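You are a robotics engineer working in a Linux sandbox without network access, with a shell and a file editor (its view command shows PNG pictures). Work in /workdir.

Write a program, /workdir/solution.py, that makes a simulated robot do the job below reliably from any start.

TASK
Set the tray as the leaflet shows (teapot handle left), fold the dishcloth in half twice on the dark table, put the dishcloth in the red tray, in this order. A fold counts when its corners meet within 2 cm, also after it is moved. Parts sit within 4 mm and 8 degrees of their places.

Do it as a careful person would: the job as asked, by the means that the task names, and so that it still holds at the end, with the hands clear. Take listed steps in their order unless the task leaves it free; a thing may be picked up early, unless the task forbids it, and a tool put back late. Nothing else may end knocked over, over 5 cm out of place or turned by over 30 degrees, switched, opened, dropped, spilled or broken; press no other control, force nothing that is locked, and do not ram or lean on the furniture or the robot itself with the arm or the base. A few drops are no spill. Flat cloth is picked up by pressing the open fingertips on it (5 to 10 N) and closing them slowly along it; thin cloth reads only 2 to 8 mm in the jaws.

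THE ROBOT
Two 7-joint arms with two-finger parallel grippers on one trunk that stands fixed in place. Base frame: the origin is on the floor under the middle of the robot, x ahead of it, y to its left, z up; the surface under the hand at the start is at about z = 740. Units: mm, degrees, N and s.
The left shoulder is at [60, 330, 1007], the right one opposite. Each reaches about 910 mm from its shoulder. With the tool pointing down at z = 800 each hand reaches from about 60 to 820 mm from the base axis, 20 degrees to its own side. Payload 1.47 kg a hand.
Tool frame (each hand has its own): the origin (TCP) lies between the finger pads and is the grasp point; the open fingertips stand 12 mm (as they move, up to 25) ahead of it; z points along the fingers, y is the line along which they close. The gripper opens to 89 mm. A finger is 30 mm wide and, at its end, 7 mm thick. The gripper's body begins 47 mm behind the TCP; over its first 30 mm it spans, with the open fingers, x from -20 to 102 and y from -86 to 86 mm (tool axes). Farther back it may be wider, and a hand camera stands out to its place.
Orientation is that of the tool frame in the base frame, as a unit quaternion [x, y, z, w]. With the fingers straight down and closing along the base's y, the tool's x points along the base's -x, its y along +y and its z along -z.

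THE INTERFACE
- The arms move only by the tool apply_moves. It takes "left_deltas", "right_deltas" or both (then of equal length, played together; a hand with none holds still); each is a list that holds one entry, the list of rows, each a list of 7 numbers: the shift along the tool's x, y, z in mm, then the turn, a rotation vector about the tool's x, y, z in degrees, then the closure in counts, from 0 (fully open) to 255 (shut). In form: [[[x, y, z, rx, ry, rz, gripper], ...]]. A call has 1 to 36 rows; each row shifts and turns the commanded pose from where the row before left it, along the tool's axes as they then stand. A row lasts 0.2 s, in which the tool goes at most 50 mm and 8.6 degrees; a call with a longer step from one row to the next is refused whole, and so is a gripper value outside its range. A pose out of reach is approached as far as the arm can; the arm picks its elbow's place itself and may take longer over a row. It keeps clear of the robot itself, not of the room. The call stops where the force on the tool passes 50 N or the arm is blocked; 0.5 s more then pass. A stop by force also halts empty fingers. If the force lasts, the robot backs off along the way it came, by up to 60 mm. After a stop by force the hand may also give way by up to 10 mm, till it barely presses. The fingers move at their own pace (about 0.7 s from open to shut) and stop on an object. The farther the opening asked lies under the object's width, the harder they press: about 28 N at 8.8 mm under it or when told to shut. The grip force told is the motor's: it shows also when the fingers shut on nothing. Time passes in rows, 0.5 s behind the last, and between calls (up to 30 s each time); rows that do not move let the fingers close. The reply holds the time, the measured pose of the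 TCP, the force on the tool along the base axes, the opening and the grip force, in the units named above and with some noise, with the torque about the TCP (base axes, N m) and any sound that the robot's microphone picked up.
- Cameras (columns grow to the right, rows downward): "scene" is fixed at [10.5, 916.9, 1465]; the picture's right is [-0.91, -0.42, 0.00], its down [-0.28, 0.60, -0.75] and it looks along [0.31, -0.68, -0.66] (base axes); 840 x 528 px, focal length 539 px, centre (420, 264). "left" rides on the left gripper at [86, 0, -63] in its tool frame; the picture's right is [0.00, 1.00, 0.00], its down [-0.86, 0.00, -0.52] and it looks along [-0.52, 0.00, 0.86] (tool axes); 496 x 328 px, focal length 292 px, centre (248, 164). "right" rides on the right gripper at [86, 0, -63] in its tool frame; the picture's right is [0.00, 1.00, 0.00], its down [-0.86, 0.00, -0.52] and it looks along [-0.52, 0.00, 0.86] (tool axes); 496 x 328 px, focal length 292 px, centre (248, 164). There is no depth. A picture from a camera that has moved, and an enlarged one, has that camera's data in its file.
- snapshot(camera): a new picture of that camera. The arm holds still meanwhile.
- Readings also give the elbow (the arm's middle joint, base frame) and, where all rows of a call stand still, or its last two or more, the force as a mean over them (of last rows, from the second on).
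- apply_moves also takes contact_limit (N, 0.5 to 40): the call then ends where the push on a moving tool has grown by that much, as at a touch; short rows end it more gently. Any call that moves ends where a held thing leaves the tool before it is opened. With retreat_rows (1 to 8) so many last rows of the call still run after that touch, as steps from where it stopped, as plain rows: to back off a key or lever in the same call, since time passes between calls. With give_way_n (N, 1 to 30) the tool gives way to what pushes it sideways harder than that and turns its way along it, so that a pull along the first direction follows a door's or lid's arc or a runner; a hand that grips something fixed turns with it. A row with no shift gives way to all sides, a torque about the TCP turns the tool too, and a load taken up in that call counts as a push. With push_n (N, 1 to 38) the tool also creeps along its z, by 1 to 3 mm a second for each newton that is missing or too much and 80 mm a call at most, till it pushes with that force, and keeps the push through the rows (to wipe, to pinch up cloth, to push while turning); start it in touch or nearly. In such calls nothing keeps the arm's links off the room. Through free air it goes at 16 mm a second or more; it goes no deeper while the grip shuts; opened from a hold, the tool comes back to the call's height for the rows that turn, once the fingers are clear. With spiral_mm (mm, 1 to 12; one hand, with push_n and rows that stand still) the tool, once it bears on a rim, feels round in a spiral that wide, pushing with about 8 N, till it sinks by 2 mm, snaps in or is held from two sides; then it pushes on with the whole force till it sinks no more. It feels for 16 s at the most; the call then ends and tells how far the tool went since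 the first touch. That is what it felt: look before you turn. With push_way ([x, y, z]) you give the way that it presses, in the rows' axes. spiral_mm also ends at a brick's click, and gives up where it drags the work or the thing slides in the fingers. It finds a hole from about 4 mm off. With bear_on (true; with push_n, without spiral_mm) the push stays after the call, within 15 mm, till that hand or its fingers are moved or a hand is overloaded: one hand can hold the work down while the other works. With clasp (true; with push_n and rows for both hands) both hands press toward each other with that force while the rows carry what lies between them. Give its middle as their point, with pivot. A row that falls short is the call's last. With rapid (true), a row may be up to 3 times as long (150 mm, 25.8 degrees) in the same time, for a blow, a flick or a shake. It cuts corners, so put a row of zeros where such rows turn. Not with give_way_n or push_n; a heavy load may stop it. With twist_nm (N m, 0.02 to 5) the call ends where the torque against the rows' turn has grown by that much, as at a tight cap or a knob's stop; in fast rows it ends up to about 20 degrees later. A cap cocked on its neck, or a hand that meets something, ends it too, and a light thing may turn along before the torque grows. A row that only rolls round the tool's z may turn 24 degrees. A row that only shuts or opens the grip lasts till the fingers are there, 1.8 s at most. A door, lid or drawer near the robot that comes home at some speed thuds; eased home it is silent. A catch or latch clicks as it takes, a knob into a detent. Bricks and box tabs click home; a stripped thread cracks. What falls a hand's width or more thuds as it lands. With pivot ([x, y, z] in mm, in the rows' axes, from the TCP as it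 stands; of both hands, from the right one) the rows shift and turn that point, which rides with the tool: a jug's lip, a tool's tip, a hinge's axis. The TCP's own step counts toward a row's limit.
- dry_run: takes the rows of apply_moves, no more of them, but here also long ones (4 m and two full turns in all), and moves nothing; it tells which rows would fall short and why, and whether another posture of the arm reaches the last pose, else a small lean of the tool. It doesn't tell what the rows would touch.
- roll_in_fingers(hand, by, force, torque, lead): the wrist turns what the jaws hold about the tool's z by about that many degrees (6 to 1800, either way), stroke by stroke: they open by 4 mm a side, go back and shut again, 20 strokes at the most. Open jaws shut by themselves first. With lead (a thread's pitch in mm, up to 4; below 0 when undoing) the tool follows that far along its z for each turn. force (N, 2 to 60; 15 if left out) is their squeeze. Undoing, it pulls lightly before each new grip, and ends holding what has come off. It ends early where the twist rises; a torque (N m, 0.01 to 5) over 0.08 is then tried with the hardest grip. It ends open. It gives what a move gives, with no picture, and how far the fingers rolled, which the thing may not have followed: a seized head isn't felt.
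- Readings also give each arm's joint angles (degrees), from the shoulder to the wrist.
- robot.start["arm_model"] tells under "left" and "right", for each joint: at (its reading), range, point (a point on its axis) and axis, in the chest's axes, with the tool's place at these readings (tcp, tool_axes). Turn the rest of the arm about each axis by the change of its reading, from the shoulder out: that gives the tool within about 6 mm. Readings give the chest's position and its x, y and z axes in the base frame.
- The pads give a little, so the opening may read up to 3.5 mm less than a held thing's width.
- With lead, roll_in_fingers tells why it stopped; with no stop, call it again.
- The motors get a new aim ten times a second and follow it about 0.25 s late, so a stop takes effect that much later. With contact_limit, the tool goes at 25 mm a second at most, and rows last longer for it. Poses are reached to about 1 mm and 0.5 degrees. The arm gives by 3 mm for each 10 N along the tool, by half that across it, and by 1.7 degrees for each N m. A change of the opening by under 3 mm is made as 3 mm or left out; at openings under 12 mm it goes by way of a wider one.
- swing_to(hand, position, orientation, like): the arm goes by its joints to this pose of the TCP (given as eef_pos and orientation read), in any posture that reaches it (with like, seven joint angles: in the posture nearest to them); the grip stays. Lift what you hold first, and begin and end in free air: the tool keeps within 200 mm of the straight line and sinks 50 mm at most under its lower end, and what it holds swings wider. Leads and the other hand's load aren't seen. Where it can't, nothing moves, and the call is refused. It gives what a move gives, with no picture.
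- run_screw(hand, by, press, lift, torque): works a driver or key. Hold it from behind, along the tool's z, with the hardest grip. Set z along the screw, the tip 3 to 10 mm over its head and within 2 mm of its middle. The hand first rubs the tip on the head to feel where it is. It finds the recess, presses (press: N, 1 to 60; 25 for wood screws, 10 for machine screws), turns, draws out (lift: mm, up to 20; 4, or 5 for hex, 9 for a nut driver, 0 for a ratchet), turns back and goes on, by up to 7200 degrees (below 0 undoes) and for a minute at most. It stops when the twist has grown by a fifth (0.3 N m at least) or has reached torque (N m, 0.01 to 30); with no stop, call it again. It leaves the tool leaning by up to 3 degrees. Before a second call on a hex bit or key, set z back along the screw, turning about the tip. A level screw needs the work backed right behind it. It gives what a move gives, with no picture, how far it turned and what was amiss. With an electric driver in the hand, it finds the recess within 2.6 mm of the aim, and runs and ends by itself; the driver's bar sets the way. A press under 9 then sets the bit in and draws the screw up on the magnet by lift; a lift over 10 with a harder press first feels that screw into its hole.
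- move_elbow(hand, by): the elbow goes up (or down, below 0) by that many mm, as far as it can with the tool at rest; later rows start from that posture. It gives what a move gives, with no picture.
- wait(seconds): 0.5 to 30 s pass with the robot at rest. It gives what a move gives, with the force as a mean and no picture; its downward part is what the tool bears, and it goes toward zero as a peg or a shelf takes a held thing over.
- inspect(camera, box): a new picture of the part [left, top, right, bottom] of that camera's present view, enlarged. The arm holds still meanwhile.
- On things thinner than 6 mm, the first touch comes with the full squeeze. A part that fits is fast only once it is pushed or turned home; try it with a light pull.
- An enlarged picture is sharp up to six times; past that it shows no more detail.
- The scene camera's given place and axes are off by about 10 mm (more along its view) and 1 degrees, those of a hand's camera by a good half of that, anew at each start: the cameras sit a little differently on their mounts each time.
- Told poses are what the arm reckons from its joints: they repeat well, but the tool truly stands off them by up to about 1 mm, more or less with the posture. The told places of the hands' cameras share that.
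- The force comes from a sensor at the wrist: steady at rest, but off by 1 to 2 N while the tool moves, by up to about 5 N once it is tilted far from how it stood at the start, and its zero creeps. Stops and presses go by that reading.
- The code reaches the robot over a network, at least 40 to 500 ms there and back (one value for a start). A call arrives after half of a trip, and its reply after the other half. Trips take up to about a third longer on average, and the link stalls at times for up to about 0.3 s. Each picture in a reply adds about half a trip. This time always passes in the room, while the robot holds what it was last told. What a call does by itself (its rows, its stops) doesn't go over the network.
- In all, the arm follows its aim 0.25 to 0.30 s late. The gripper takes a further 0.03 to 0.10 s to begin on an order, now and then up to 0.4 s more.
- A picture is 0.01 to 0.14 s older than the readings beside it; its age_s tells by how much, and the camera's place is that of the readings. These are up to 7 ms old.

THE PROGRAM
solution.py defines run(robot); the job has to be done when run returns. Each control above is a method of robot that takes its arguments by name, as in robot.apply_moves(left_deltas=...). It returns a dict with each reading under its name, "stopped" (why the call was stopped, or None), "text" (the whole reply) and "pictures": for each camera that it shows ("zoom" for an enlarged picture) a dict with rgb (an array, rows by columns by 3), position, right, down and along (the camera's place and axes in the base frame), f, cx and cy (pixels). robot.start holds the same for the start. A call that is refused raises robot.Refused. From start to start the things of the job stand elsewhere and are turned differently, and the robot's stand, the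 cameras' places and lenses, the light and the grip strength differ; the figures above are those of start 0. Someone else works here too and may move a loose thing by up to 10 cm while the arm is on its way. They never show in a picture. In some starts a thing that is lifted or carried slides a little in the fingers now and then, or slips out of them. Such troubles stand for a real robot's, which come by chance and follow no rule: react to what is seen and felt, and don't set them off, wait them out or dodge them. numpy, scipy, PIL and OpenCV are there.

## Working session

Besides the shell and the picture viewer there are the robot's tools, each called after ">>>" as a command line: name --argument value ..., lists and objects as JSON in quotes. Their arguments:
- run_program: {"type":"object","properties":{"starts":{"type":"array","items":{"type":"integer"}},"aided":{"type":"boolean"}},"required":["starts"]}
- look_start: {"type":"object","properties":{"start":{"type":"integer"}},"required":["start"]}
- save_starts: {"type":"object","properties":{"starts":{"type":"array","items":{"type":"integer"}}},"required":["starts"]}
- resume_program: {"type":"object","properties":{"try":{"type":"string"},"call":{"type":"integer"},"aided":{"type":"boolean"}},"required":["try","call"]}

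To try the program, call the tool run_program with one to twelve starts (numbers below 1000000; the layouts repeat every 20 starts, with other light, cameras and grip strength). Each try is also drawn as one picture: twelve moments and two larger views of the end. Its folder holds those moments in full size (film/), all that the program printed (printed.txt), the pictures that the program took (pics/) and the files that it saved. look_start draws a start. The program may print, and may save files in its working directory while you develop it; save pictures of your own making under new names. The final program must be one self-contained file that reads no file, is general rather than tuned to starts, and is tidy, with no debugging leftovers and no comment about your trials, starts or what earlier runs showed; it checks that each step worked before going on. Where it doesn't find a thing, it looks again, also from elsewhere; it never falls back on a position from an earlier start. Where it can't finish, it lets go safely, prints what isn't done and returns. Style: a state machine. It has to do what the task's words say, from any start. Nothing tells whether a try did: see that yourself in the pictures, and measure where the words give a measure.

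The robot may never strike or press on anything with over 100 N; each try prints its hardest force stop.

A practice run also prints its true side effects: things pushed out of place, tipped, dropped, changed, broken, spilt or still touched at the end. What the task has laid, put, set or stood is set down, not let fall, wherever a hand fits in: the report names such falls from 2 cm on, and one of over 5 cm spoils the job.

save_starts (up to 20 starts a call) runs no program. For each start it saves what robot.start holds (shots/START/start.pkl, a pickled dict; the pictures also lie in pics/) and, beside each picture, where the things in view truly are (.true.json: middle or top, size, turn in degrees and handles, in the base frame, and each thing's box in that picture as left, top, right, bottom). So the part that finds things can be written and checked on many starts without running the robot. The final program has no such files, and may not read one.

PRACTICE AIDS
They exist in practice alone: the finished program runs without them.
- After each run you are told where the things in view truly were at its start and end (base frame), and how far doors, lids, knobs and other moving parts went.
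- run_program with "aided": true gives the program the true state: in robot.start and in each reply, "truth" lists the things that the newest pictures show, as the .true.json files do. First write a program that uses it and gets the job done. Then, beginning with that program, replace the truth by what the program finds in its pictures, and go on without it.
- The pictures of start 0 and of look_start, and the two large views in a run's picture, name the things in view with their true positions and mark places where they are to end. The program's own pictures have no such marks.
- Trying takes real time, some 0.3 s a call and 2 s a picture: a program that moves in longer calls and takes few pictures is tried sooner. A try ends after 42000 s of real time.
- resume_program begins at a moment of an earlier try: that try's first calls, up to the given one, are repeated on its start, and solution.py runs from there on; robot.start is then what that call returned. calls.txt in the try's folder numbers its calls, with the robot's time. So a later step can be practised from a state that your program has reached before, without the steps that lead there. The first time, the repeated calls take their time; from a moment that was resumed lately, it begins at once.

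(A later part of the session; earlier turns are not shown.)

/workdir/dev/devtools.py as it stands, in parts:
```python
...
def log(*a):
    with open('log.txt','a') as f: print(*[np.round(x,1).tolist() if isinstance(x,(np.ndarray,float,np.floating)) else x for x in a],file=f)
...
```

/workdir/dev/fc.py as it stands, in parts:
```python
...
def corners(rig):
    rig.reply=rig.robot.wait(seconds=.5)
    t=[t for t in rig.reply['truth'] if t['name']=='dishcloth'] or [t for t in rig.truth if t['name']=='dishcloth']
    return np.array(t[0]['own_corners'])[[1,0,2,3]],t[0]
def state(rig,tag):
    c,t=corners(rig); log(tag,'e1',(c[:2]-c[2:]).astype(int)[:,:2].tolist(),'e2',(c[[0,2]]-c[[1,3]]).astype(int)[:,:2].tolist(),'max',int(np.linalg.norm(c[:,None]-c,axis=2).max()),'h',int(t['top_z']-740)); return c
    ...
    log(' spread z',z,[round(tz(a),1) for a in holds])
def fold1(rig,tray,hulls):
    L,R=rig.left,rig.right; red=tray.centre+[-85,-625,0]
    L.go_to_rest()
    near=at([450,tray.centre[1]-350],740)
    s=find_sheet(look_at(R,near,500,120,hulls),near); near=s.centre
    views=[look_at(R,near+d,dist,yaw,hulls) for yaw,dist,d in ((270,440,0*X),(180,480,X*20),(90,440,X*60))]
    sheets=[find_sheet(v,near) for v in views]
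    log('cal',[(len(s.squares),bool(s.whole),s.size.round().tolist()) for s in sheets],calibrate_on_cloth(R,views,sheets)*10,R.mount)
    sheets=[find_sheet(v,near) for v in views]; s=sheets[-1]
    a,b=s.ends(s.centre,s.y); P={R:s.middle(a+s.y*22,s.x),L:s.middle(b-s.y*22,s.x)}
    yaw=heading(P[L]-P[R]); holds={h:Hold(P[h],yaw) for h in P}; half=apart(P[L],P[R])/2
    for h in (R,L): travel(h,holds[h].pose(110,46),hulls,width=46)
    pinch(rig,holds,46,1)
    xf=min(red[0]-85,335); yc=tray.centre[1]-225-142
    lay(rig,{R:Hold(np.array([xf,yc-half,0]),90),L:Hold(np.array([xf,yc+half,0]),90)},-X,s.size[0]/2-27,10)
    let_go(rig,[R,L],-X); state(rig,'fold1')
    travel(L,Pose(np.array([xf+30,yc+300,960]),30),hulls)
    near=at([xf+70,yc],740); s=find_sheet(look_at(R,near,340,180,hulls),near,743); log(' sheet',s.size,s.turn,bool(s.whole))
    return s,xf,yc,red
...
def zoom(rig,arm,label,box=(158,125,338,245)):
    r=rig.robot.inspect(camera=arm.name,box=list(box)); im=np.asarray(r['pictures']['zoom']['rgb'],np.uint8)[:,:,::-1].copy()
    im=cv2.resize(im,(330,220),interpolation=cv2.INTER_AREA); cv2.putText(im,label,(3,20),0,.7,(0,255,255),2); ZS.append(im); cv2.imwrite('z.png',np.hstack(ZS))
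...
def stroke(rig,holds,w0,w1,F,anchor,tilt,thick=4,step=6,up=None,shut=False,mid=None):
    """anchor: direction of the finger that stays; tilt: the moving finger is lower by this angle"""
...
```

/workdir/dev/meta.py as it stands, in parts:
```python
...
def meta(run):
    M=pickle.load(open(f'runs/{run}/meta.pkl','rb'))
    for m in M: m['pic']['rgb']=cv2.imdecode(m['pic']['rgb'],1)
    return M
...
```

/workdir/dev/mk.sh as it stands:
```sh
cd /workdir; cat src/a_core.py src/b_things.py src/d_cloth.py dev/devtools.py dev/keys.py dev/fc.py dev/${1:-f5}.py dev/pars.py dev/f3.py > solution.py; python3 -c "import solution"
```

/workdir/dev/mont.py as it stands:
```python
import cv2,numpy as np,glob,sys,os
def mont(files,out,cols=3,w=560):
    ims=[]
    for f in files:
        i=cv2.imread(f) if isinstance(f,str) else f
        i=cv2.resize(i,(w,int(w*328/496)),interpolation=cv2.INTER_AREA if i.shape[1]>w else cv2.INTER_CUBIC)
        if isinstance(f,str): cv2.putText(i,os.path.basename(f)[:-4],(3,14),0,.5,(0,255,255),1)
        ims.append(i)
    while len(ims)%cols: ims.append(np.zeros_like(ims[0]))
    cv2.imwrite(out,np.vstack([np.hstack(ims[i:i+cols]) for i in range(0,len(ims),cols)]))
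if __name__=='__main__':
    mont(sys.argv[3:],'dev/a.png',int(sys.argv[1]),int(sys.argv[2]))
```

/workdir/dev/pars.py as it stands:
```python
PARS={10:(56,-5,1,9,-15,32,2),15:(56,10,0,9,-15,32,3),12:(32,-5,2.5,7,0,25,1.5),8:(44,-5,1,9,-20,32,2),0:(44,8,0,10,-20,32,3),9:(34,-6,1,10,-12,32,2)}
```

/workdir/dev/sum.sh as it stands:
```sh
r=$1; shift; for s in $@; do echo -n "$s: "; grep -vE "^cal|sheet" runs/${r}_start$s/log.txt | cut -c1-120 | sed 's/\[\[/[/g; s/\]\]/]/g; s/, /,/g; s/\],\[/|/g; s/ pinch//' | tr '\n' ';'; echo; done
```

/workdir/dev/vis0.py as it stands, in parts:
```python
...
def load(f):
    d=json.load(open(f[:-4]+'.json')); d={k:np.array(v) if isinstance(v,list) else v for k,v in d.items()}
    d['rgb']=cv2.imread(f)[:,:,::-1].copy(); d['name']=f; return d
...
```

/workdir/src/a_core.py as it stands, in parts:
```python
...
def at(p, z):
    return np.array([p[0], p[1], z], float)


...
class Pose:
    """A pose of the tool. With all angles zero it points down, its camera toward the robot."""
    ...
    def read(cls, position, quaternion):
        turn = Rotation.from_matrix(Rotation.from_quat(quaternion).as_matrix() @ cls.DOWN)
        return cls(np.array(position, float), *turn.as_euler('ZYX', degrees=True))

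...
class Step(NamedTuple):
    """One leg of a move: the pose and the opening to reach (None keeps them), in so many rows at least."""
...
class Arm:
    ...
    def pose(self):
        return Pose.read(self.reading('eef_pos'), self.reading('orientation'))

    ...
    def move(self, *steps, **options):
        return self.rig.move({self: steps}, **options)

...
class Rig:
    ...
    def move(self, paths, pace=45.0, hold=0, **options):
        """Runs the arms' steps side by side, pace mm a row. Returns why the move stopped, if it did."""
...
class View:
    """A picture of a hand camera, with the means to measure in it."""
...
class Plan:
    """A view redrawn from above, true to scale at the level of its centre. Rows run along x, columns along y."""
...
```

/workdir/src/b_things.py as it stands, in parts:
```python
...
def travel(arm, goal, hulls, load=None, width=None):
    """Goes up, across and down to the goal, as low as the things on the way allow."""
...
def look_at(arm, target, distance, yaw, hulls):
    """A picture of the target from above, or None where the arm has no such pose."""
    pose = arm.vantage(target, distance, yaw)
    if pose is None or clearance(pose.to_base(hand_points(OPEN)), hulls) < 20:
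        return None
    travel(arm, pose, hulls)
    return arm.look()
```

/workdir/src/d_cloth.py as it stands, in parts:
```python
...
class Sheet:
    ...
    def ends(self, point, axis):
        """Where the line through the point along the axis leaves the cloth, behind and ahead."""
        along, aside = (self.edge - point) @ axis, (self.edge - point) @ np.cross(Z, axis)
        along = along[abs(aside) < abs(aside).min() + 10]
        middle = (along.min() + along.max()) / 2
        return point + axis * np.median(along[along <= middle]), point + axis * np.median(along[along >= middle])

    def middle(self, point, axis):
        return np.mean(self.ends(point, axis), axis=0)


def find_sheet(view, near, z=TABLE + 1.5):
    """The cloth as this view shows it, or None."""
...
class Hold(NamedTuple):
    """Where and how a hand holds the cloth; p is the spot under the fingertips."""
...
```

```bash
cd /workdir; cat dev/f2.py dev/f2p.py | cut -c1-220; for r in 016 017 019 023; do echo "== $r"; for d in runs/${r}_*; do echo -n "$d: "; (cat $d/log.txt 2>/dev/null || cat $d/printed.txt) | grep -E "fold2|PAR|par" | cut -c1-110 | tr '\n' ';'; echo; done; done | cut -c1-260
```

```text
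def cloth_job(rig,tray,hulls,par,yoff=0):
    robot=rig.robot; L,R=rig.left,rig.right; o=[1,0,2,3]
    def corners():
        rig.reply=robot.wait(seconds=.5)
        t=[t for t in rig.reply['truth'] if t['name']=='dishcloth'] or [t for t in rig.truth if t['name']=='dishcloth']
        return np.array(t[0]['own_corners'])[o],t[0]
    def state(tag):
        c,t=corners(); log(tag,'e1',(c[:2]-c[2:]).astype(int)[:,:2].tolist(),'e2',(c[[0,2]]-c[[1,3]]).astype(int)[:,:2].tolist(),'max',int(np.linalg.norm(c[:,None]-c,axis=2).max()),'top',t['top_z']); return c
    W2,ws,mode,lean,leanL,W3,off3,mode3=par; log('PAR',par)
    red=tray.centre+[-85,-625,0]
    L.go_to_rest()
    near=at([450,tray.centre[1]-350],740)
    s=find_sheet(look_at(R,near,500,120,hulls),near); near=s.centre
    views=[look_at(R,near+d,dist,yaw,hulls) for yaw,dist,d in ((270,440,0*X),(180,480,X*20),(90,440,X*60))]
    sheets=[find_sheet(v,near) for v in views]
    log('cal',[(len(s.squares),bool(s.whole),s.size.round().tolist()) for s in sheets],calibrate_on_cloth(R,views,sheets)*10,R.mount)
    sheets=[find_sheet(v,near) for v in views]; s=sheets[-1]; c,t=corners()
    a,b=s.ends(s.centre,s.y); P={R:s.middle(a+s.y*22,s.x),L:s.middle(b-s.y*22,s.x)}
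    ey=(c[1]+c[3]-c[0]-c[2])/2; ey/=np.linalg.norm(ey)
    yaw=heading(P[L]-P[R]); holds={h:Hold(P[h],yaw) for h in P}; half=apart(P[L],P[R])/2
    for h in (R,L): travel(h,holds[h].pose(110,46),hulls,width=46)
    pinch(rig,holds,46,1); log(' w',R.width,L.width)
    xf=red[0]-85; yc=(tray.centre[1]-135+red[1]+100)/2+yoff
    lay(rig,{R:Hold(np.array([xf,yc-half,0]),90),L:Hold(np.array([xf,yc+half,0]),90)},-X,s.size[0]/2-27,10)
    let_go(rig,[R,L],-X); c=state('fold1')
    travel(L,Pose(np.array([xf+30,yc+300,960]),30),hulls)
    near=at([xf+70,yc],740); s=find_sheet(look_at(R,near,340,180,hulls),near,743); log(' sheet',s.size,s.turn,bool(s.whole))
    a,b=s.ends(s.centre,s.x); P={L:s.middle(a+s.x*25,s.y),R:s.middle(b-s.x*23,s.y)}
    yaw=heading(P[R]-P[L]); gap=apart(P[L],P[R]); holds={R:Hold(P[R],yaw+180),L:Hold(P[L],yaw,-12)}
    travel(R,holds[R].pose(110,W2),hulls,width=W2); travel(L,holds[L].pose(110,W2,Y*150),hulls,width=W2)
    pinchx(rig,{h:holds[h] for h in (L,R)},W2,4,9,ws,mode); L.look('lifted2'); R.look('lifted2'); state('lifted')
    lay(rig,{R:Hold(np.array([xf+20+gap,yc-45,0]),180),L:Hold(np.array([xf+20,yc-45,0]),0,-12)},-Y,s.size[1]/2-W2/2+2,12,{R:lean,L:leanL})
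    let_go(rig,[R,L],-Y); c=state('fold2')
    L.move(L.pose.shifted(Y*200+Z*100)); L.go_to_rest()
    near=at([xf+65,yc],740); s=find_sheet(look_at(R,near,330,180,hulls),near,750); log(' sheet',s.size,s.turn,bool(s.whole))
    a,b=s.ends(s.centre+s.x*off3,s.y); hold=Hold(a+s.y*(W3/2-12),s.turn+180)
    travel(R,hold.pose(110,W3),hulls,width=W3)
    pinchx(rig,{R:hold},W3,7,7,26,mode3); w=R.width; R.look('lifted3'); state('lifted')
    T=lambda y,z:Hold(red+X*off3+Y*y,180).pose(z)
    R.move(T(170,60),T(95,65),T(35,55),T(-42,20),pace=18,hold=1); log(' w',w,R.width)
    let_go(rig,[R],-Y,12); state('tray')
    s=find_sheet(look_at(R,at(red-X*15,745),330,180,hulls),red,752); log(' sheet',s and (s.size,s.turn,(s.centre-red)[:2].round(),bool(s.whole)))
def pinchx(rig,holds,opening,thickness,F=9,last=22,mode='soft',rise=1.5,soft=2):
    def each(steps): return {arm: steps(arm, hold) for arm, hold in holds.items()}
    tz=lambda a: float(a.pose.p[2]+a.pose.axes[2,2]*fingertip(a.width)-15*abs(a.pose.axes[2,0])-740)
    stop = (rig.move(each(lambda a, h: [Step(h.pose(85, opening), opening), h.pose(40, opening)]), hold=2)
            or rig.move(each(lambda a, h: [h.pose(thickness + 3, opening)]), pace=8, hold=1))
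    t0={a:np.array(a.reading('ft_torque')) for a in holds}
    rig.move(each(lambda a, h: [Step(rows=4)]), push_n=F, bear_on=True)
    bal=[round(float((np.array(a.reading('ft_torque'))-t0[a])@a.pose.axes[:,0]/(F*(opening+7)/2000)),1) for a in holds]
    widths = np.linspace(opening, last, int((opening - last) / 6) + 2)[1:]
    rig.move(each(lambda a, h: [Step(a.pose.shifted(a.pose.axes[:, 2] * (fingertip(opening) - fingertip(w))), w) for w in widths]), hold=1, push_n=F, bear_on=True)
    z1=[round(tz(a),1) for a in holds]; base={a:a.pose for a in holds}
    if mode=='soft':
        rig.move(each(lambda a, h: [Step(rows=4)]), push_n=soft, bear_on=True)
        rig.move(each(lambda a, h: [Step(width=0)]), hold=1, push_n=soft)
    elif mode=='full':
        rig.move(each(lambda a, h: [Step(width=0)]), hold=1, push_n=F)
    else:
        for k in range(3):
            if all(abs(a.pose.p[2]-base[a].p[2]-rise)<.7 for a in holds): break
            rig.move(each(lambda a, h: [Step(base[a].shifted(Z*rise))]),hold=1)
        rig.move(each(lambda a, h: [Step(width=0)]))
    z2=[round(tz(a),1) for a in holds]; w=[a.width for a in holds]
    rig.move(each(lambda a, h: [h.pose(35)]), pace=15, hold=1)
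    log(' pinch bal',bal,'z',z1,z2,'w',w,[a.width for a in holds])
== 016
runs/016_start10: fold2 [424, 17, 741] e1 [[-148, -126], [-33, 40]] e2 [[-115, -176], [0, -10]] open 0.33 top 775.0;
runs/016_start18: fold2 [423, -169, 741] e1 [[-88, -65], [-94, 32]] e2 [[-16, -107], [-22, -10]] open 0.32 top 783.0;
runs/016_start2: fold2 [402, -179, 741] e1 [[-169, -113], [-148, 49]] e2 [[-36, -170], [-15, -8]] open 0.36 top 780.0;
runs/016_start7: fold2 [544, -27, 742] e1 [[2, 2], [0, 17]] e2 [[5, -38], [3, -23]] open 0.27 top 776.0;
runs/016_start9: fold2 [420, -69, 741] e1 [[-155, -72], [-87, 35]] e2 [[-69, -113], [-1, -6]] open 0.34 top 787.0;
== 017
runs/017_start10: fold2 e1 [[-4, 0], [-2, 9]] e2 [[-6, -24], [-4, -15]] open 0.27 top 772.0;
runs/017_start11: fold2 e1 [[-25, 6], [5, 14]] e2 [[-18, -20], [12, -12]] open 0.29 top 764.0;
runs/017_start16: fold2 e1 [[-2, 12], [-7, 14]] e2 [[5, -14], [0, -12]] open 0.27 top 769.0;
runs/017_start18: fold2 e1 [[-42, -48], [-115, 60]] e2 [[76, -115], [3, -7]] open 0.31 top 778.0;
runs/017_start2: fold2 e1 [[-10, 11], [11, 7]] e2 [[15, -10], [36, -14]] open 0.29 top 766.0;
runs/017_start7: fold2 e1 [[-65, -46], [-52, 44]] e2 [[-10, -104], [3, -14]] open 0.3 top 778.0;
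runs/017_start8: fold2 e1 [[-5, 14], [2, 12]] e2 [[-16, -3], [-9, -5]] open 0.27 top 767.0;
runs/017_start9: fold2 e1 [[-39, 39], [-10, 12]] e2 [[-9, -3], [20, -30]] open 0.28 top 772.0;
== 019
runs/019_start10: fold2 e1 [[-11, 3], [3, -2]] e2 [[-36, -1], [-22, -6]] max 36 top 776.0;
runs/019_start11: fold2 e1 [[-47, -29], [-65, 46]] e2 [[10, -68], [-8, 7]] max 79 top 777.0;
runs/019_start16: fold2 e1 [[-17, 17], [16, 6]] e2 [[-52, -13], [-19, -24]] max 53 top 784.0;
runs/019_start18: fold2 e1 [[-15, 13], [1, 26]] e2 [[-1, -9], [15, 4]] max 26 top 767.0;
runs/019_start2: fold2 e1 [[-9, 11], [4, 1]] e2 [[-13, -5], [0, -15]] max 16 top 773.0;
runs/019_start7: fold2 e1 [[-10, 12], [11, -1]] e2 [[-13, -4], [8, -17]] max 19 top 768.0;
runs/019_start8: fold2 e1 [[-75, -44], [-94, 59]] e2 [[13, -97], [-6, 6]] max 111 top 768.0;
runs/019_start9: fold2 e1 [[-18, 16], [4, 4]] e2 [[-40, -4], [-18, -16]] max 40 top 767.0;
== 023
runs/023_start1: PAR (60, 22, 'soft', 30, 0, 72, 12, 'rise');fold2 e1 [[-24, 38], [-7, 16]] e2 [[-21, -8], [-4, -30]] max 46 top 775.0;
runs/023_start10: PAR (68, 20, 'rise', 30, 0, 66, 0, 'soft');fold2 e1 [[6, 19], [-3, 18]] e2 [[-5, -8], [-14, -9]] max 29 top 775.0;
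runs/023_start11: PAR (68, 20, 'rise', 30, 0, 72, 0, 'rise');fold2 e1 [[-41, -11], [-56, 57]] e2 [[-4, -68], [-19, 0]] max 79 top 774.0;
runs/023_start13: PAR (60, 20, 'rise', 30, 0, 72, 12, 'rise');fold2 e1 [[-14, 3], [-12, -3]] e2 [[-2, -256], [0, -262]] max 262 top 781.0;
runs/023_start15: PAR (68, 20, 'rise', 30, 0, 72, 12, 'soft');fold2 e1 [[-11, 5], [4, -1]] e2 [[-25, -4], [-10, -10]] max 25 top 762.0;
runs/023_start16: PAR (60, 22, 'soft', 30, 0, 72, 0, 'soft');fold2 e1 [[-101, -75], [-145, 38]] e2 [[27, -115], [-17, -2]] max 149 top 782.0;
runs/023_start18: PAR (68, 22, 'soft', 30, 0, 72, 0, 'rise');fold2 e1 [[-37, 21], [-72, 62]] e2 [[15, -33], [-20, 8]] max 95 top 776.0;
runs/023_start2: PAR (60, 22, 'soft', 30, 0, 66, 0, 'rise');fold2 e1 [[-8, 0], [-4, 4]] e2 [[13, -269], [17, -265]] max 269 top 772.0;
runs/023_start5: PAR (68, 22, 'soft', 30, 0, 72, 12, 'soft');fold2 e1 [[-10, 0], [-18, 0]] e2 [[28, -262], [20, -262]] max 264 top 781.0;
runs/023_start7: PAR (68, 22, 'soft', 30, 0, 66, 0, 'soft');fold2 e1 [[-6, 20], [-25, 30]] e2 [[7, -85], [-12, -75]] max 105 top 769.0;
runs/023_start8: PAR (60, 20, 'rise', 30, 0, 72, 0, 'soft');fold2 e1 [[1, 8], [-7, 18]] e2 [[-30, 0], [-38, 10]] max 41 top 768.0;
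runs/023_start9: PAR (60, 20, 'rise', 30, 0, 66, 0, 'rise');fold2 e1 [[-8, 12], [-4, 12]] e2 [[-34, -3], [-30, -3]] max 39 top 777.0;
```

```bash
cd /workdir; cat dev/meta.py dev/pp.py dev/zz.py; python3 - <<'E'
import pickle
M=pickle.load(open('runs/030_start10/meta.pkl','rb')) if False else None
E
ls runs/030_start10 runs/030_start10/pics | head -50
```

```text
import sys,pickle,cv2,numpy as np; sys.path.insert(0,'dev')
from mont import mont
def meta(run):
    M=pickle.load(open(f'runs/{run}/meta.pkl','rb'))
    for m in M: m['pic']['rgb']=cv2.imdecode(m['pic']['rgb'],1)
    return M
if __name__=='__main__':
    M=meta(sys.argv[1]); ims=[]
    for i in eval(sys.argv[4]):
        im=M[i]['pic']['rgb'][:,:,::-1].copy(); cv2.putText(im,f"{i} {M[i]['label']}",(3,16),0,.6,(0,255,255),1); ims.append(im)
    mont(ims,'dev/a.png',int(sys.argv[2]),int(sys.argv[3]))
import sys,cv2,numpy as np; sys.path.insert(0,'dev')
from meta import meta
run=sys.argv[1]; rows=[]; sc=float(sys.argv[4]) if len(sys.argv)>4 else .7
for s in sys.argv[2].split(','):
    M=meta(f'{run}_start{s}'); ims=[]
    for i in eval(sys.argv[3]):
        ok=-len(M)<=i<len(M)
        im=M[i]['pic']['rgb'][:,:,::-1].copy() if ok else np.zeros((328,496,3),np.uint8)
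        if ok: cv2.putText(im,f"s{s} {i} {M[i]['label']} {M[i]['arm'][0]}",(3,20),0,.7,(0,255,255),2)
        ims.append(im)
    rows.append(np.hstack(ims))
cv2.imwrite('dev/a.png',cv2.resize(np.vstack(rows),None,fx=sc,fy=sc,interpolation=cv2.INTER_AREA))
import sys,cv2,numpy as np
ims=[cv2.imread(f'runs/{sys.argv[1]}_start{s}/z.png') for s in sys.argv[2].split(',')]; w=max(i.shape[1] for i in ims)
im=np.vstack([np.pad(i,((0,0),(0,w-i.shape[1]),(0,0))) for i in ims]); sc=float(sys.argv[3]) if len(sys.argv)>3 else 1
cv2.imwrite('dev/a.png',cv2.resize(im,None,fx=sc,fy=sc,interpolation=cv2.INTER_AREA))
runs/030_start10:
calls.txt
film
film.png
log.txt
meta.pkl
pics
printed.txt
solution.py
z.png

runs/030_start10/pics:
000_left.json
000_left.png
000_right.json
000_right.png
000_scene.json
000_scene.png
002_left.json
002_left.png
006_right.json
006_right.png
010_right.json
010_right.png
012_right.json
012_right.png
015_right.json
015_right.png
035_right.json
035_right.png
044_zoom.json
044_zoom.png
048_zoom.json
048_zoom.png
053_zoom.json
053_zoom.png
055_zoom.json
055_zoom.png
073_zoom.json
073_zoom.png
```

```bash
cd /workdir; python3 - <<'E'
import sys; sys.path.insert(0,'dev')
from meta import meta
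import numpy as np, cv2
exec(open('src/a_core.py').read()+open('src/b_things.py').read()+open('src/d_cloth.py').read())
class A:
    def __init__(s,m): s.pose=Pose.read(*m['pose']); s.width=m['width']; s.mount=m['mount']
ims=[]
for run in ('030_start10','030_start12'):
    M=meta(run); print([m['label'] for m in M])
    v=View(M[4]['pic'],A(M[4])); v.arm.mount=M[5]['mount']
    t=[t for t in M[4]['truth'] if t['name']=='dishcloth'][0]
    s=find_sheet(v,np.array(t['centre'])); c=np.array(t['own_corners']); 
    loc=lambda p:np.c_[(p-s.centre)@s.x,(p-s.centre)@s.y]
    print(loc(c).round(1).tolist())
    e=loc(s.edge)
    for y in range(-130,131,20):
        q=e[abs(e[:,1]-y)<3]; print(y,q[:,0].min().round(1),q[:,0].max().round(1),end=' | ')
    print()
    for x in range(-160,161,20):
        q=e[abs(e[:,0]-x)<3]; print(x,q[:,1].min().round(1),q[:,1].max().round(1),end=' | ')
    print()
    v=View(M[5]['pic'],A(M[5])); t=[t for t in M[5]['truth'] if t['name']=='dishcloth'][0]
    p=Plan(v,at(t['centre'],742),170,.6); im=p.rgb[::-1,::-1,::-1].astype(np.uint8).copy(); ims.append(im)
cv2.imwrite('dev/a.png',np.hstack(ims))
E
```

```text
['run', 'look_at', 'look_at', 'look_at', 'look_at', 'look_at']
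[[-181.1, 136.2], [-171.6, -137.2], [171.8, -130.9], [162.3, 142.5]]
-130 -172.3 169.9 | -110 -169.8 169.5 | -90 -168.2 169.0 | -70 -166.5 168.8 | -50 -166.8 169.4 | -30 -167.3 173.0 | -10 -167.6 174.6 | 10 -167.1 176.2 | 30 -166.4 174.9 | 50 -164.8 172.5 | 70 -166.2 170.0 | 90 -168.6 168.6 | 110 -172.8 166.4 | 130 -176.2 166.0 | 
-160 -132.7 139.6 | -140 -133.2 138.0 | -120 -131.9 136.4 | -100 -131.5 134.7 | -80 -132.2 134.1 | -60 -133.8 134.5 | -40 -135.4 134.9 | -20 -138.0 134.2 | 0 -139.7 133.6 | 20 -139.3 132.0 | 40 -138.8 131.4 | 60 -136.5 130.7 | 80 -135.1 131.1 | 100 -133.8 133.4 | 120 -133.4 135.9 | 140 -133.0 139.1 | 160 -133.6 139.7 | 
['run', 'look_at', 'look_at', 'look_at', 'look_at', 'look_at']
[[-177.3, 139.3], [-172.3, -133.7], [170.1, -133.4], [165.0, 140.7]]
-130 -172.6 169.9 | -110 -170.5 169.1 | -90 -168.5 169.1 | -70 -167.5 169.0 | -50 -167.4 170.2 | -30 -168.2 173.2 | -10 -168.3 175.2 | 10 -167.3 176.2 | 30 -166.2 175.4 | 50 -165.2 173.4 | 70 -166.1 170.5 | 90 -169.1 168.5 | 110 -173.0 166.6 | 130 -176.0 166.6 | 
-160 -133.3 140.2 | -140 -133.3 138.2 | -120 -132.4 136.2 | -100 -132.2 135.0 | -80 -132.4 134.1 | -60 -134.4 135.0 | -40 -136.4 135.0 | -20 -138.5 134.9 | 0 -139.7 133.9 | 20 -140.6 132.6 | 40 -138.8 131.6 | 60 -136.8 130.8 | 80 -135.8 131.7 | 100 -134.9 132.7 | 120 -133.9 136.6 | 140 -133.8 138.6 | 160 -134.0 140.6 | 
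```

View /workdir/dev/a.png

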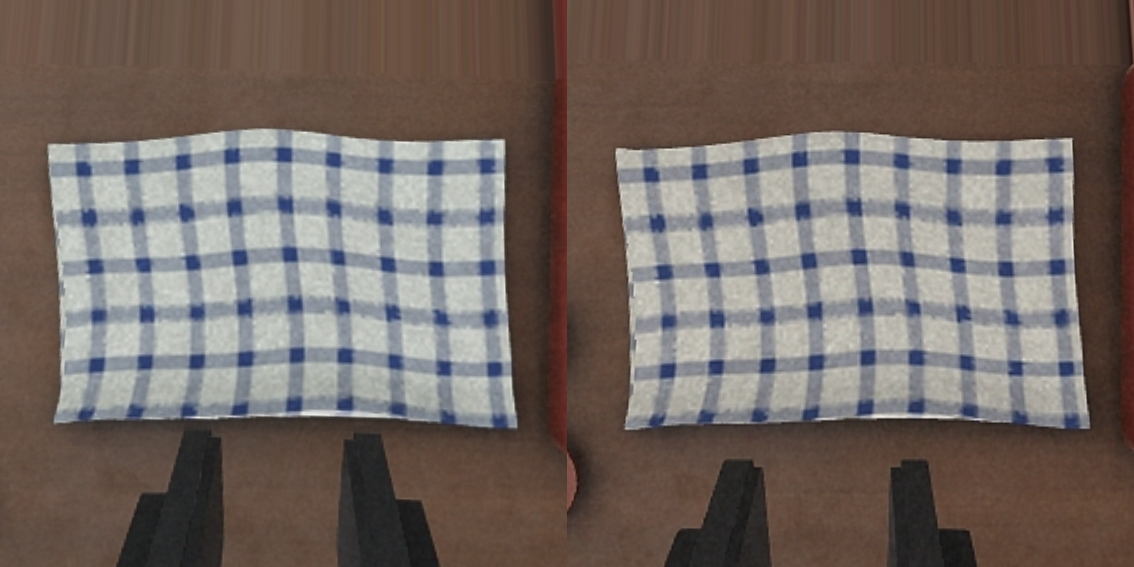

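```bash
cd /workdir; python3 - <<'E'
s=open('dev/fc.py').read()
s=s.replace("def fold1(rig,tray,hulls):","def fold1(rig,tray,hulls,dR=0,dL=0):")
s=s.replace("P={R:s.middle(a+s.y*22,s.x),L:s.middle(b-s.y*22,s.x)}","P={R:s.middle(a+s.y*22,s.x)+s.x*dR,L:s.middle(b-s.y*22,s.x)+s.x*dL}")
s=s.replace("yc=tray.centre[1]-225-142","yc=max(tray.centre[1]-225-112,-175)")
open('dev/fc.py','w').write(s)
E
cat > dev/f11.py <<'E'
def cloth_job(rig,tray,hulls,par,yoff=0):
    L,R=rig.left,rig.right
    dR,dL,W2,tail,pitch,inset,F=par; log('PAR',par)
    s,xf,yc,red=fold1(rig,tray,hulls,dR,dL); u=s.y; m=tail+W2
    a,b=s.ends(s.centre,s.x); E={L:s.ends(a+s.x*25,s.y),R:s.ends(b-s.x*20,s.y)}
    far=[s.ends(E[R][0]+u*d,s.x)[1] for d in (12,m+4)]; x=min(p@s.x for p in far)-15-inset
    left=s.ends(E[R][1]-u*12,s.x)[1]
    E[R]=[p+s.x*(x-p@s.x) for p in E[R]]; E[R][1]=E[R][1]+s.x*((left-far[0])@s.x)
    yaws={R:(s.turn+180,pitch),L:(s.turn,-12)}
    holds={h:Hold(E[h][0]+u*(tail+W2/2),*yaws[h]) for h in (L,R)}
    c,_=corners(rig); log(' corner in N,F',(c[[0,2]]-holds[R].p)@s.x-15)
    travel(R,holds[R].pose(110,W2),hulls,width=W2); travel(L,holds[L].pose(110,W2,Y*150),hulls,width=W2)
    A={h:Hold(E[h][0]+u*m,*yaws[h]) for h in holds}; B={h:Hold(E[h][1]-u*(m-2),*yaws[h]) for h in holds}
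    stroke(rig,holds,W2,14,F,u,0,up=85,shut=True,mid=24)
    rig.move({h:[A[h].pose(20)] for h in holds},pace=8,hold=1); zoom(rig,R,'lifted'); c=state(rig,'lifted'); log(' w',L.width,R.width)
    rig.move({h:[A[h].pose(25,0,u*15),A[h].pose(48,0,u*45),B[h].pose(48,0,-u*35),B[h].pose(25,0,-u*8),B[h].pose(13)] for h in holds},pace=12,hold=2)
    rig.move({h:[Step(B[h].pose(13,w,u*(w-4)/2),w) for w in (14,24,35,50)]+[B[h].pose(35,50,u*35),B[h].pose(70,50,u*35)] for h in holds},pace=12,hold=1); state(rig,'open')
    travel(L,Pose(np.array([xf+30,yc+300,960]),30),hulls)
    look_at(R,at([xf+80,yc+60],745),260,180,hulls); zoom(rig,R,'end',(60,20,440,273))
E
echo "PARS={10:(8,4,44,2,-10,2,7),15:(8,4,44,2,-15,3,7),12:(7,4,50,0,-15,2,7),8:(8,5,44,0,-8,0,7),0:(6,3,44,2,-15,2,9),9:(8,6,50,-4,-12,2,7)}" > dev/pars.py; sh dev/mk.sh f11
```

```text
(no output)
```

>>> run_program --starts '[10,15,12,8,0,9]' --aided true

```text
start 10: the program ran to its end; ended at 108 s after 44 calls; force stops 0; side effects: none; picture: runs/031_start10/film.png
truly, at the start (base frame, mm): clay teapot middle [274.0, 381.0, 772.0], turned -10.0 degrees; tea strainer middle [231.0, 251.0, 758.0], turned 99.0 degrees; teapot lid middle [244.0, 170.0, 756.0], turned 87.0 degrees; green tea caddy middle [549.0, 506.0, 775.0], turned -78.0 degrees; caddy lid middle [341.0, 224.0, 750.0], turned 95.0 degrees; tasting cup middle [314.0, 514.0, 765.0], turned -79.0 degrees; tasting cup middle [650.0, 605.0, 765.0], turned -61.0 degrees; tasting cup middle [459.0, 543.0, 765.0], turned 46.0 degrees; tasting cup middle [344.0, 623.0, 765.0], turned 60.0 degrees; dishcloth middle [428.0, -33.0, 741.0], its own corners [[243.0, 98.0, 741.0], [261.0, -175.0, 741.0], [604.0, -158.0, 741.0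], [586.0, 115.0, 742.0]], 100% lying open; dark table top [530.0, 100.0, 740.0], turned -90.0 degrees; towel basket top [400.0, -300.0, 745.0], turned -90.0 degrees; bamboo tea tray middle [485.0, 325.0, 748.0], turned -90.0 degrees; tea tray leaflet middle [721.0, 326.0, 873.0], turned -96.0 degrees; red tray middle [400.0, -300.0, 755.0], turned -90.0 degrees
truly, at the end (base frame, mm): clay teapot middle [274.0, 381.0, 772.0], turned -10.0 degrees; tea strainer middle [231.0, 251.0, 758.0], turned 99.0 degrees; teapot lid middle [244.0, 170.0, 756.0], turned 87.0 degrees; green tea caddy middle [549.0, 506.0, 775.0], turned -78.0 degrees; caddy lid middle [341.0, 224.0, 750.0], turned 95.0 degrees; tasting cup middle [314.0, 514.0, 765.0], turned -79.0 degrees; tasting cup middle [650.0, 605.0, 765.0], turned -61.0 degrees; tasting cup middle [459.0, 543.0, 765.0], turned 46.0 degrees; tasting cup middle [344.0, 623.0, 765.0], turned 60.0 degrees; dishcloth middle [370.0, 69.0, 748.0], its own corners [[466.0, 137.0, 741.0], [407.0, 93.0, 772.0], [406.0, 79.0, 748.0], [466.0, 116.0, 743.0]], 26% lying open; dark table top [530.0, 100.0, 740.0], turned -90.0 degrees; towel basket top [400.0, -300.0, 745.0], turned -90.0 degrees; bamboo tea tray middle [485.0, 325.0, 748.0], turned -90.0 degrees; red tray middle [400.0, -300.0, 755.0], turned -90.0 degrees; tea tray leaflet middle [721.0, 326.0, 873.0], turned -96.0 degrees

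start 15: the program ran to its end; ended at 96 s after 44 calls; force stops 0; side effects: none; picture: runs/031_start15/film.png
truly, at the start (base frame, mm): clay teapot middle [361.0, 380.0, 772.0], turned 1.0 degrees; tea strainer middle [326.0, 255.0, 758.0], turned 90.0 degrees; teapot lid middle [287.0, 166.0, 756.0], turned 92.0 degrees; green tea caddy middle [311.0, 520.0, 775.0], turned 139.0 degrees; caddy lid middle [401.0, 169.0, 750.0], turned 104.0 degrees; tasting cup middle [461.0, 614.0, 765.0], turned -47.0 degrees; tasting cup middle [621.0, 515.0, 765.0], turned 72.0 degrees; tasting cup middle [395.0, 517.0, 765.0], turned 165.0 degrees; tasting cup middle [562.0, 624.0, 765.0], turned 100.0 degrees; dishcloth middle [487.0, -35.0, 741.0], its own corners [[323.0, 120.0, 741.0], [302.0, -152.0, 741.0], [644.0, -184.0, 741.0], [664.0, 89.0, 742.0]], 100% lying open; dark table top [580.0, 100.0, 740.0], turned -90.0 degrees; towel basket top [450.0, -300.0, 745.0], turned -90.0 degrees; bamboo tea tray middle [535.0, 325.0, 748.0], turned -90.0 degrees; red tray middle [450.0, -300.0, 755.0], turned -90.0 degrees; tea tray leaflet middle [782.0, 252.0, 873.0], turned -87.0 degrees
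truly, at the end (base frame, mm): clay teapot middle [361.0, 380.0, 772.0], turned 1.0 degrees; tea strainer middle [326.0, 255.0, 758.0], turned 90.0 degrees; teapot lid middle [287.0, 166.0, 756.0], turned 92.0 degrees; green tea caddy middle [311.0, 520.0, 775.0], turned 139.0 degrees; caddy lid middle [399.0, 172.0, 750.0], turned 104.0 degrees; tasting cup middle [461.0, 614.0, 765.0], turned -47.0 degrees; tasting cup middle [621.0, 515.0, 765.0], turned 72.0 degrees; tasting cup middle [395.0, 517.0, 765.0], turned 165.0 degrees; tasting cup middle [562.0, 624.0, 765.0], turned 100.0 degrees; dishcloth middle [393.0, 63.0, 747.0], its own corners [[484.0, 140.0, 741.0], [459.0, 108.0, 754.0], [427.0, 122.0, 770.0], [483.0, 116.0, 743.0]], 28% lying open; dark table top [580.0, 100.0, 740.0], turned -90.0 degrees; bamboo tea tray middle [535.0, 325.0, 748.0], turned -90.0 degrees; red tray middle [450.0, -300.0, 755.0], turned -90.0 degrees; tea tray leaflet middle [782.0, 252.0, 873.0], turned -87.0 degrees

start 12: the program ran to its end; ended at 100 s after 44 calls; force stops 0; side effects: none; picture: runs/031_start12/film.png
truly, at the start (base frame, mm): clay teapot middle [309.0, 373.0, 772.0], turned -1.0 degrees; tea strainer middle [246.0, 188.0, 758.0], turned 69.0 degrees; teapot lid middle [267.0, 101.0, 756.0], turned 89.0 degrees; green tea caddy middle [342.0, 191.0, 775.0], turned 100.0 degrees; caddy lid middle [350.0, 109.0, 750.0], turned 85.0 degrees; tasting cup middle [265.0, 505.0, 765.0], turned 41.0 degrees; tasting cup middle [435.0, 468.0, 765.0], turned 103.0 degrees; tasting cup middle [454.0, 573.0, 765.0], turned -117.0 degrees; tasting cup middle [639.0, 484.0, 765.0], turned 52.0 degrees; dishcloth middle [370.0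, -80.0, 741.0], its own corners [[199.0, 68.0, 741.0], [191.0, -205.0, 741.0], [533.0, -221.0, 741.0], [541.0, 53.0, 742.0]], 100% lying open; dark table top [530.0, 50.0, 740.0], turned -90.0 degrees; towel basket top [400.0, -350.0, 745.0], turned -90.0 degrees; bamboo tea tray middle [485.0, 275.0, 748.0], turned -90.0 degrees; tea tray leaflet middle [752.0, 202.0, 873.0], turned -87.0 degrees
truly, at the end (base frame, mm): clay teapot middle [309.0, 373.0, 772.0], turned -1.0 degrees; tea strainer middle [246.0, 188.0, 758.0], turned 69.0 degrees; teapot lid middle [267.0, 101.0, 756.0], turned 89.0 degrees; green tea caddy middle [342.0, 191.0, 775.0], turned 100.0 degrees; caddy lid middle [350.0, 109.0, 750.0], turned 85.0 degrees; tasting cup middle [265.0, 505.0, 765.0], turned 41.0 degrees; tasting cup middle [435.0, 468.0, 765.0], turned 103.0 degrees; tasting cup middle [454.0, 573.0, 765.0], turned -117.0 degrees; tasting cup middle [639.0, 484.0, 765.0], turned 52.0 degrees; dishcloth middle [372.0, 13.0, 749.0], its own corners [[468.0, 82.0, 741.0], [436.0, 63.0, 758.0], [409.0, 28.0, 757.0], [465.0, 57.0, 744.0]], 25% lying open; dark table top [530.0, 50.0, 740.0], turned -90.0 degrees; bamboo tea tray middle [485.0, 275.0, 748.0], turned -90.0 degrees; red tray middle [400.0, -350.0, 755.0], turned -90.0 degrees; tea tray leaflet middle [752.0, 202.0, 873.0], turned -87.0 degrees

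start 8: the program ran to its end; ended at 123 s after 44 calls; force stops 0; side effects: none; picture: runs/031_start8/film.png
truly, at the start (base frame, mm): clay teapot middle [324.0, 327.0, 772.0], turned -3.0 degrees; tea strainer middle [302.0, 192.0, 758.0], turned 75.0 degrees; teapot lid middle [299.0, 106.0, 756.0], turned 96.0 degrees; green tea caddy middle [401.0, 210.0, 775.0], turned 91.0 degrees; caddy lid middle [417.0, 93.0, 750.0], turned -84.0 degrees; tasting cup middle [323.0, 465.0, 765.0], turned 72.0 degrees; tasting cup middle [492.0, 542.0, 765.0], turned -27.0 degrees; tasting cup middle [629.0, 555.0, 765.0], turned 134.0 degrees; tasting cup middle [429.0, 456.0, 765.0], turned -8.0 degrees; dishcloth middle [425.0, -88.0, 741.0], its own corners [[251.0, 57.0, 741.0], [248.0, -217.0, 741.0], [591.0, -227.0, 741.0], [594.0, 47.0, 742.0]], 100% lying open; dark table top [580.0, 50.0, 740.0], turned -90.0 degrees; towel basket top [450.0, -350.0, 745.0], turned -90.0 degrees; bamboo tea tray middle [535.0, 275.0, 748.0], turned -90.0 degrees; tea tray leaflet middle [762.0, 263.0, 873.0], turned -84.0 degrees; red tray middle [450.0, -350.0, 755.0], turned -90.0 degrees
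truly, at the end (base frame, mm): clay teapot middle [324.0, 327.0, 772.0], turned -3.0 degrees; tea strainer middle [302.0, 192.0, 758.0], turned 75.0 degrees; teapot lid middle [299.0, 106.0, 756.0], turned 96.0 degrees; green tea caddy middle [401.0, 210.0, 775.0], turned 91.0 degrees; caddy lid middle [414.0, 129.0, 750.0], turned -76.0 degrees; tasting cup middle [323.0, 465.0, 765.0], turned 72.0 degrees; tasting cup middle [492.0, 542.0, 765.0], turned -27.0 degrees; tasting cup middle [629.0, 555.0, 765.0], turned 134.0 degrees; tasting cup middle [429.0, 456.0, 765.0], turned -8.0 degrees; dishcloth middle [399.0, 13.0, 748.0], its own corners [[488.0, 87.0, 741.0], [456.0, 63.0, 756.0], [437.0, 37.0, 775.0], [490.0, 62.0, 743.0]], 26% lying open; dark table top [580.0, 50.0, 740.0], turned -90.0 degrees; towel basket top [450.0, -350.0, 745.0], turned -90.0 degrees; bamboo tea tray middle [535.0, 275.0, 748.0], turned -90.0 degrees; red tray middle [450.0, -350.0, 755.0], turned -90.0 degrees; tea tray leaflet middle [762.0, 263.0, 873.0], turned -84.0 degrees

start 0: the program ran to its end; ended at 98 s after 44 calls; force stops 0; side effects: none; picture: runs/031_start0/film.png
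truly, at the start (base frame, mm): clay teapot middle [306.0, 307.0, 772.0], turned 4.0 degrees; tea strainer middle [249.0, 138.0, 758.0], turned 90.0 degrees; teapot lid middle [247.0, 55.0, 756.0], turned 78.0 degrees; green tea caddy middle [328.0, 168.0, 775.0], turned 87.0 degrees; caddy lid middle [338.0, 66.0, 750.0], turned 70.0 degrees; tasting cup middle [541.0, 437.0, 765.0], turned 134.0 degrees; tasting cup middle [255.0, 472.0, 765.0], turned -59.0 degrees; tasting cup middle [371.0, 447.0, 765.0], turned 74.0 degrees; tasting cup middle [432.0, 537.0, 765.0], turned -119.0 degrees; dishcloth middle [378.0, -133.0, 741.0], its own corners [[205.0, 13.0, 741.0], [200.0, -261.0, 741.0], [543.0, -273.0, 741.0], [548.0, 1.0, 742.0]], 100% lying open; dark table top [530.0, 0.0, 740.0], turned -90.0 degrees; towel basket top [400.0, -400.0, 745.0], turned -90.0 degrees; bamboo tea tray middle [485.0, 225.0, 748.0], turned -90.0 degrees; tea tray leaflet middle [755.0, 148.0, 873.0], turned -90.0 degrees; red tray middle [400.0, -400.0, 755.0], turned -90.0 degrees
truly, at the end (base frame, mm): clay teapot middle [306.0, 307.0, 772.0], turned 4.0 degrees; tea strainer middle [249.0, 138.0, 758.0], turned 90.0 degrees; teapot lid middle [247.0, 55.0, 756.0], turned 78.0 degrees; green tea caddy middle [328.0, 168.0, 775.0], turned 87.0 degrees; caddy lid middle [338.0, 66.0, 750.0], turned 70.0 degrees; tasting cup middle [541.0, 437.0, 765.0], turned 134.0 degrees; tasting cup middle [255.0, 472.0, 765.0], turned -59.0 degrees; tasting cup middle [371.0, 447.0, 765.0], turned 74.0 degrees; tasting cup middle [432.0, 537.0, 765.0], turned -119.0 degrees; dishcloth middle [371.0, -61.0, 748.0], its own corners [[465.0, 29.0, 741.0], [379.0, -148.0, 741.0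], [360.0, -125.0, 759.0], [463.0, 10.0, 744.0]], 29% lying open; dark table top [530.0, 0.0, 740.0], turned -90.0 degrees; towel basket top [400.0, -400.0, 745.0], turned -90.0 degrees; bamboo tea tray middle [485.0, 225.0, 748.0], turned -90.0 degrees; red tray middle [400.0, -400.0, 755.0], turned -90.0 degrees; tea tray leaflet middle [755.0, 148.0, 873.0], turned -90.0 degrees

start 9: the program ran to its end; ended at 110 s after 44 calls; force stops 0; side effects: none; picture: runs/031_start9/film.png
truly, at the start (base frame, mm): clay teapot middle [340.0, 283.0, 772.0], turned -3.0 degrees; tea strainer middle [321.0, 150.0, 758.0], turned 110.0 degrees; teapot lid middle [314.0, 62.0, 756.0], turned 93.0 degrees; green tea caddy middle [405.0, 152.0, 775.0], turned 87.0 degrees; caddy lid middle [400.0, 66.0, 750.0], turned 94.0 degrees; tasting cup middle [390.0, 400.0, 765.0], turned 94.0 degrees; tasting cup middle [598.0, 442.0, 765.0], turned -101.0 degrees; tasting cup middle [514.0, 423.0, 765.0], turned -13.0 degrees; tasting cup middle [469.0, 545.0, 765.0], turned -31.0 degrees; dishcloth middle [436.0, -135.0, 741.0], its own corners [[254.0, 0.0, 741.0], [266.0, -273.0, 741.0], [609.0, -264.0, 741.0], [597.0, 9.0, 742.0]], 100% lying open; dark table top [580.0, 0.0, 740.0], turned -90.0 degrees; towel basket top [450.0, -400.0, 745.0], turned -90.0 degrees; bamboo tea tray middle [535.0, 225.0, 748.0], turned -90.0 degrees
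truly, at the end (base frame, mm): clay teapot middle [340.0, 283.0, 772.0], turned -3.0 degrees; tea strainer middle [321.0, 150.0, 758.0], turned 110.0 degrees; teapot lid middle [314.0, 62.0, 756.0], turned 93.0 degrees; green tea caddy middle [405.0, 152.0, 775.0], turned 87.0 degrees; caddy lid middle [399.0, 76.0, 750.0], turned 94.0 degrees; tasting cup middle [390.0, 400.0, 765.0], turned 94.0 degrees; tasting cup middle [598.0, 442.0, 765.0], turned -101.0 degrees; tasting cup middle [514.0, 423.0, 765.0], turned -13.0 degrees; tasting cup middle [469.0, 545.0, 765.0], turned -31.0 degrees; dishcloth middle [393.0, -39.0, 749.0], its own corners [[486.0, 36.0, 741.0], [453.0, 13.0, 763.0], [432.0, -18.0, 755.0], [484.0, 11.0, 743.0]], 27% lying open; dark table top [580.0, 0.0, 740.0], turned -90.0 degrees; towel basket top [450.0, -400.0, 745.0], turned -90.0 degrees; bamboo tea tray middle [535.0, 225.0, 748.0], turned -90.0 degrees; red tray middle [450.0, -400.0, 755.0], turned -90.0 degrees; tea tray leaflet middle [794.0, 179.0, 873.0], turned -96.0 degrees
```

```bash
cd /workdir; sh dev/sum.sh 031 10 15 12 8 0 9; python3 dev/zz.py 031 10,15,12,8,0,9 0.9
```

```text
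10: PAR (8,4,44,2,-10,2,7);fold1 e1 [19,20|0,21] e2 [9,-274|-10,-273] max 294 h 16; corner in N,F [14.5,-4.5]; z [0.7,1.7] [1.1,2.2] bal [-1.0,-0.9] w [9.2,3.7];lifted e1 [14,10|-1,20] e2 [0,-238|-15,-228] max 248 h 38; w 8.5 3.7;open e1 [1,14|0,21] e2 [-59,-44|-60,-37] max 83 h 32;
15: PAR (8,4,44,2,-15,3,7);fold1 e1 [9,38|-1,23] e2 [-5,-258|-15,-273] max 296 h 16; corner in N,F [5.1,-4.1]; z [1.0,1.3] [0.8,1.6] bal [-1.0,-1.1] w [6.5,4.4];lifted e1 [28,5|0,25] e2 [9,-236|-19,-216] max 241 h 32; w 5.5 4.0;open e1 [32,-14|1,24] e2 [-25,-32|-56,6] max 66 h 36;
12: PAR (7,4,50,0,-15,2,7);fold1 e1 [30,23|1,23] e2 [14,-273|-15,-273] max 296 h 16; corner in N,F [18.0,-12.1]; z [0.0,-0.2] [0.8,0.6] bal [-1.2,-0.7] w [4.9,2.3];lifted e1 [35,9|1,24] e2 [5,-228|-29,-213] max 238 h 37; w 4.9 2.3;open e1 [27,35|3,25] e2 [-32,-19|-56,-29] max 81 h 41;
8: PAR (8,5,44,0,-8,0,7);fold1 e1 [29,24|-2,18] e2 [14,-267|-17,-273] max 292 h 20; corner in N,F [16.0,-13.0]; z [0.7,0.3] [0.2,1.0] bal [-1.4,-0.7] w [5.2,2.3];lifted e1 [25,14|-1,24] e2 [5,-237|-21,-227] max 251 h 33; w 5.2 2.3;open e1 [19,26|-2,25] e2 [-32,-24|-53,-25] max 79 h 35;
0: PAR (6,3,44,2,-15,2,9);fold1 e1 [17,21|-1,20] e2 [5,-273|-13,-274] max 294 h 16; corner in N,F [11.5,-5.6]; z [0.9,1.4] [1.1,1.8] bal [-0.8,-0.9] w [3.0,0.0];lifted e1 [23,17|0,21] e2 [-12,-272|-35,-268] max 291 h 34; w 3.0 0.0;open e1 [19,-23|2,19] e2 [-86,-177|-103,-135] max 196 h 36;
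9: PAR (8,6,50,-4,-12,2,7);fold1 e1 [30,22|1,23] e2 [11,-274|-18,-273] max 296 h 16; corner in N,F [15.5,-14.5]; z [0.4,0.3] [0.4,1.0] bal [-1.2,-1.0] w [8.4,3.1];lifted e1 [29,-2|3,25] e2 [7,-246|-19,-219] max 246 h 31; w 6.5 3.1;open e1 [21,31|2,25] e2 [-33,-23|-52,-29] max 77 h 36;
```

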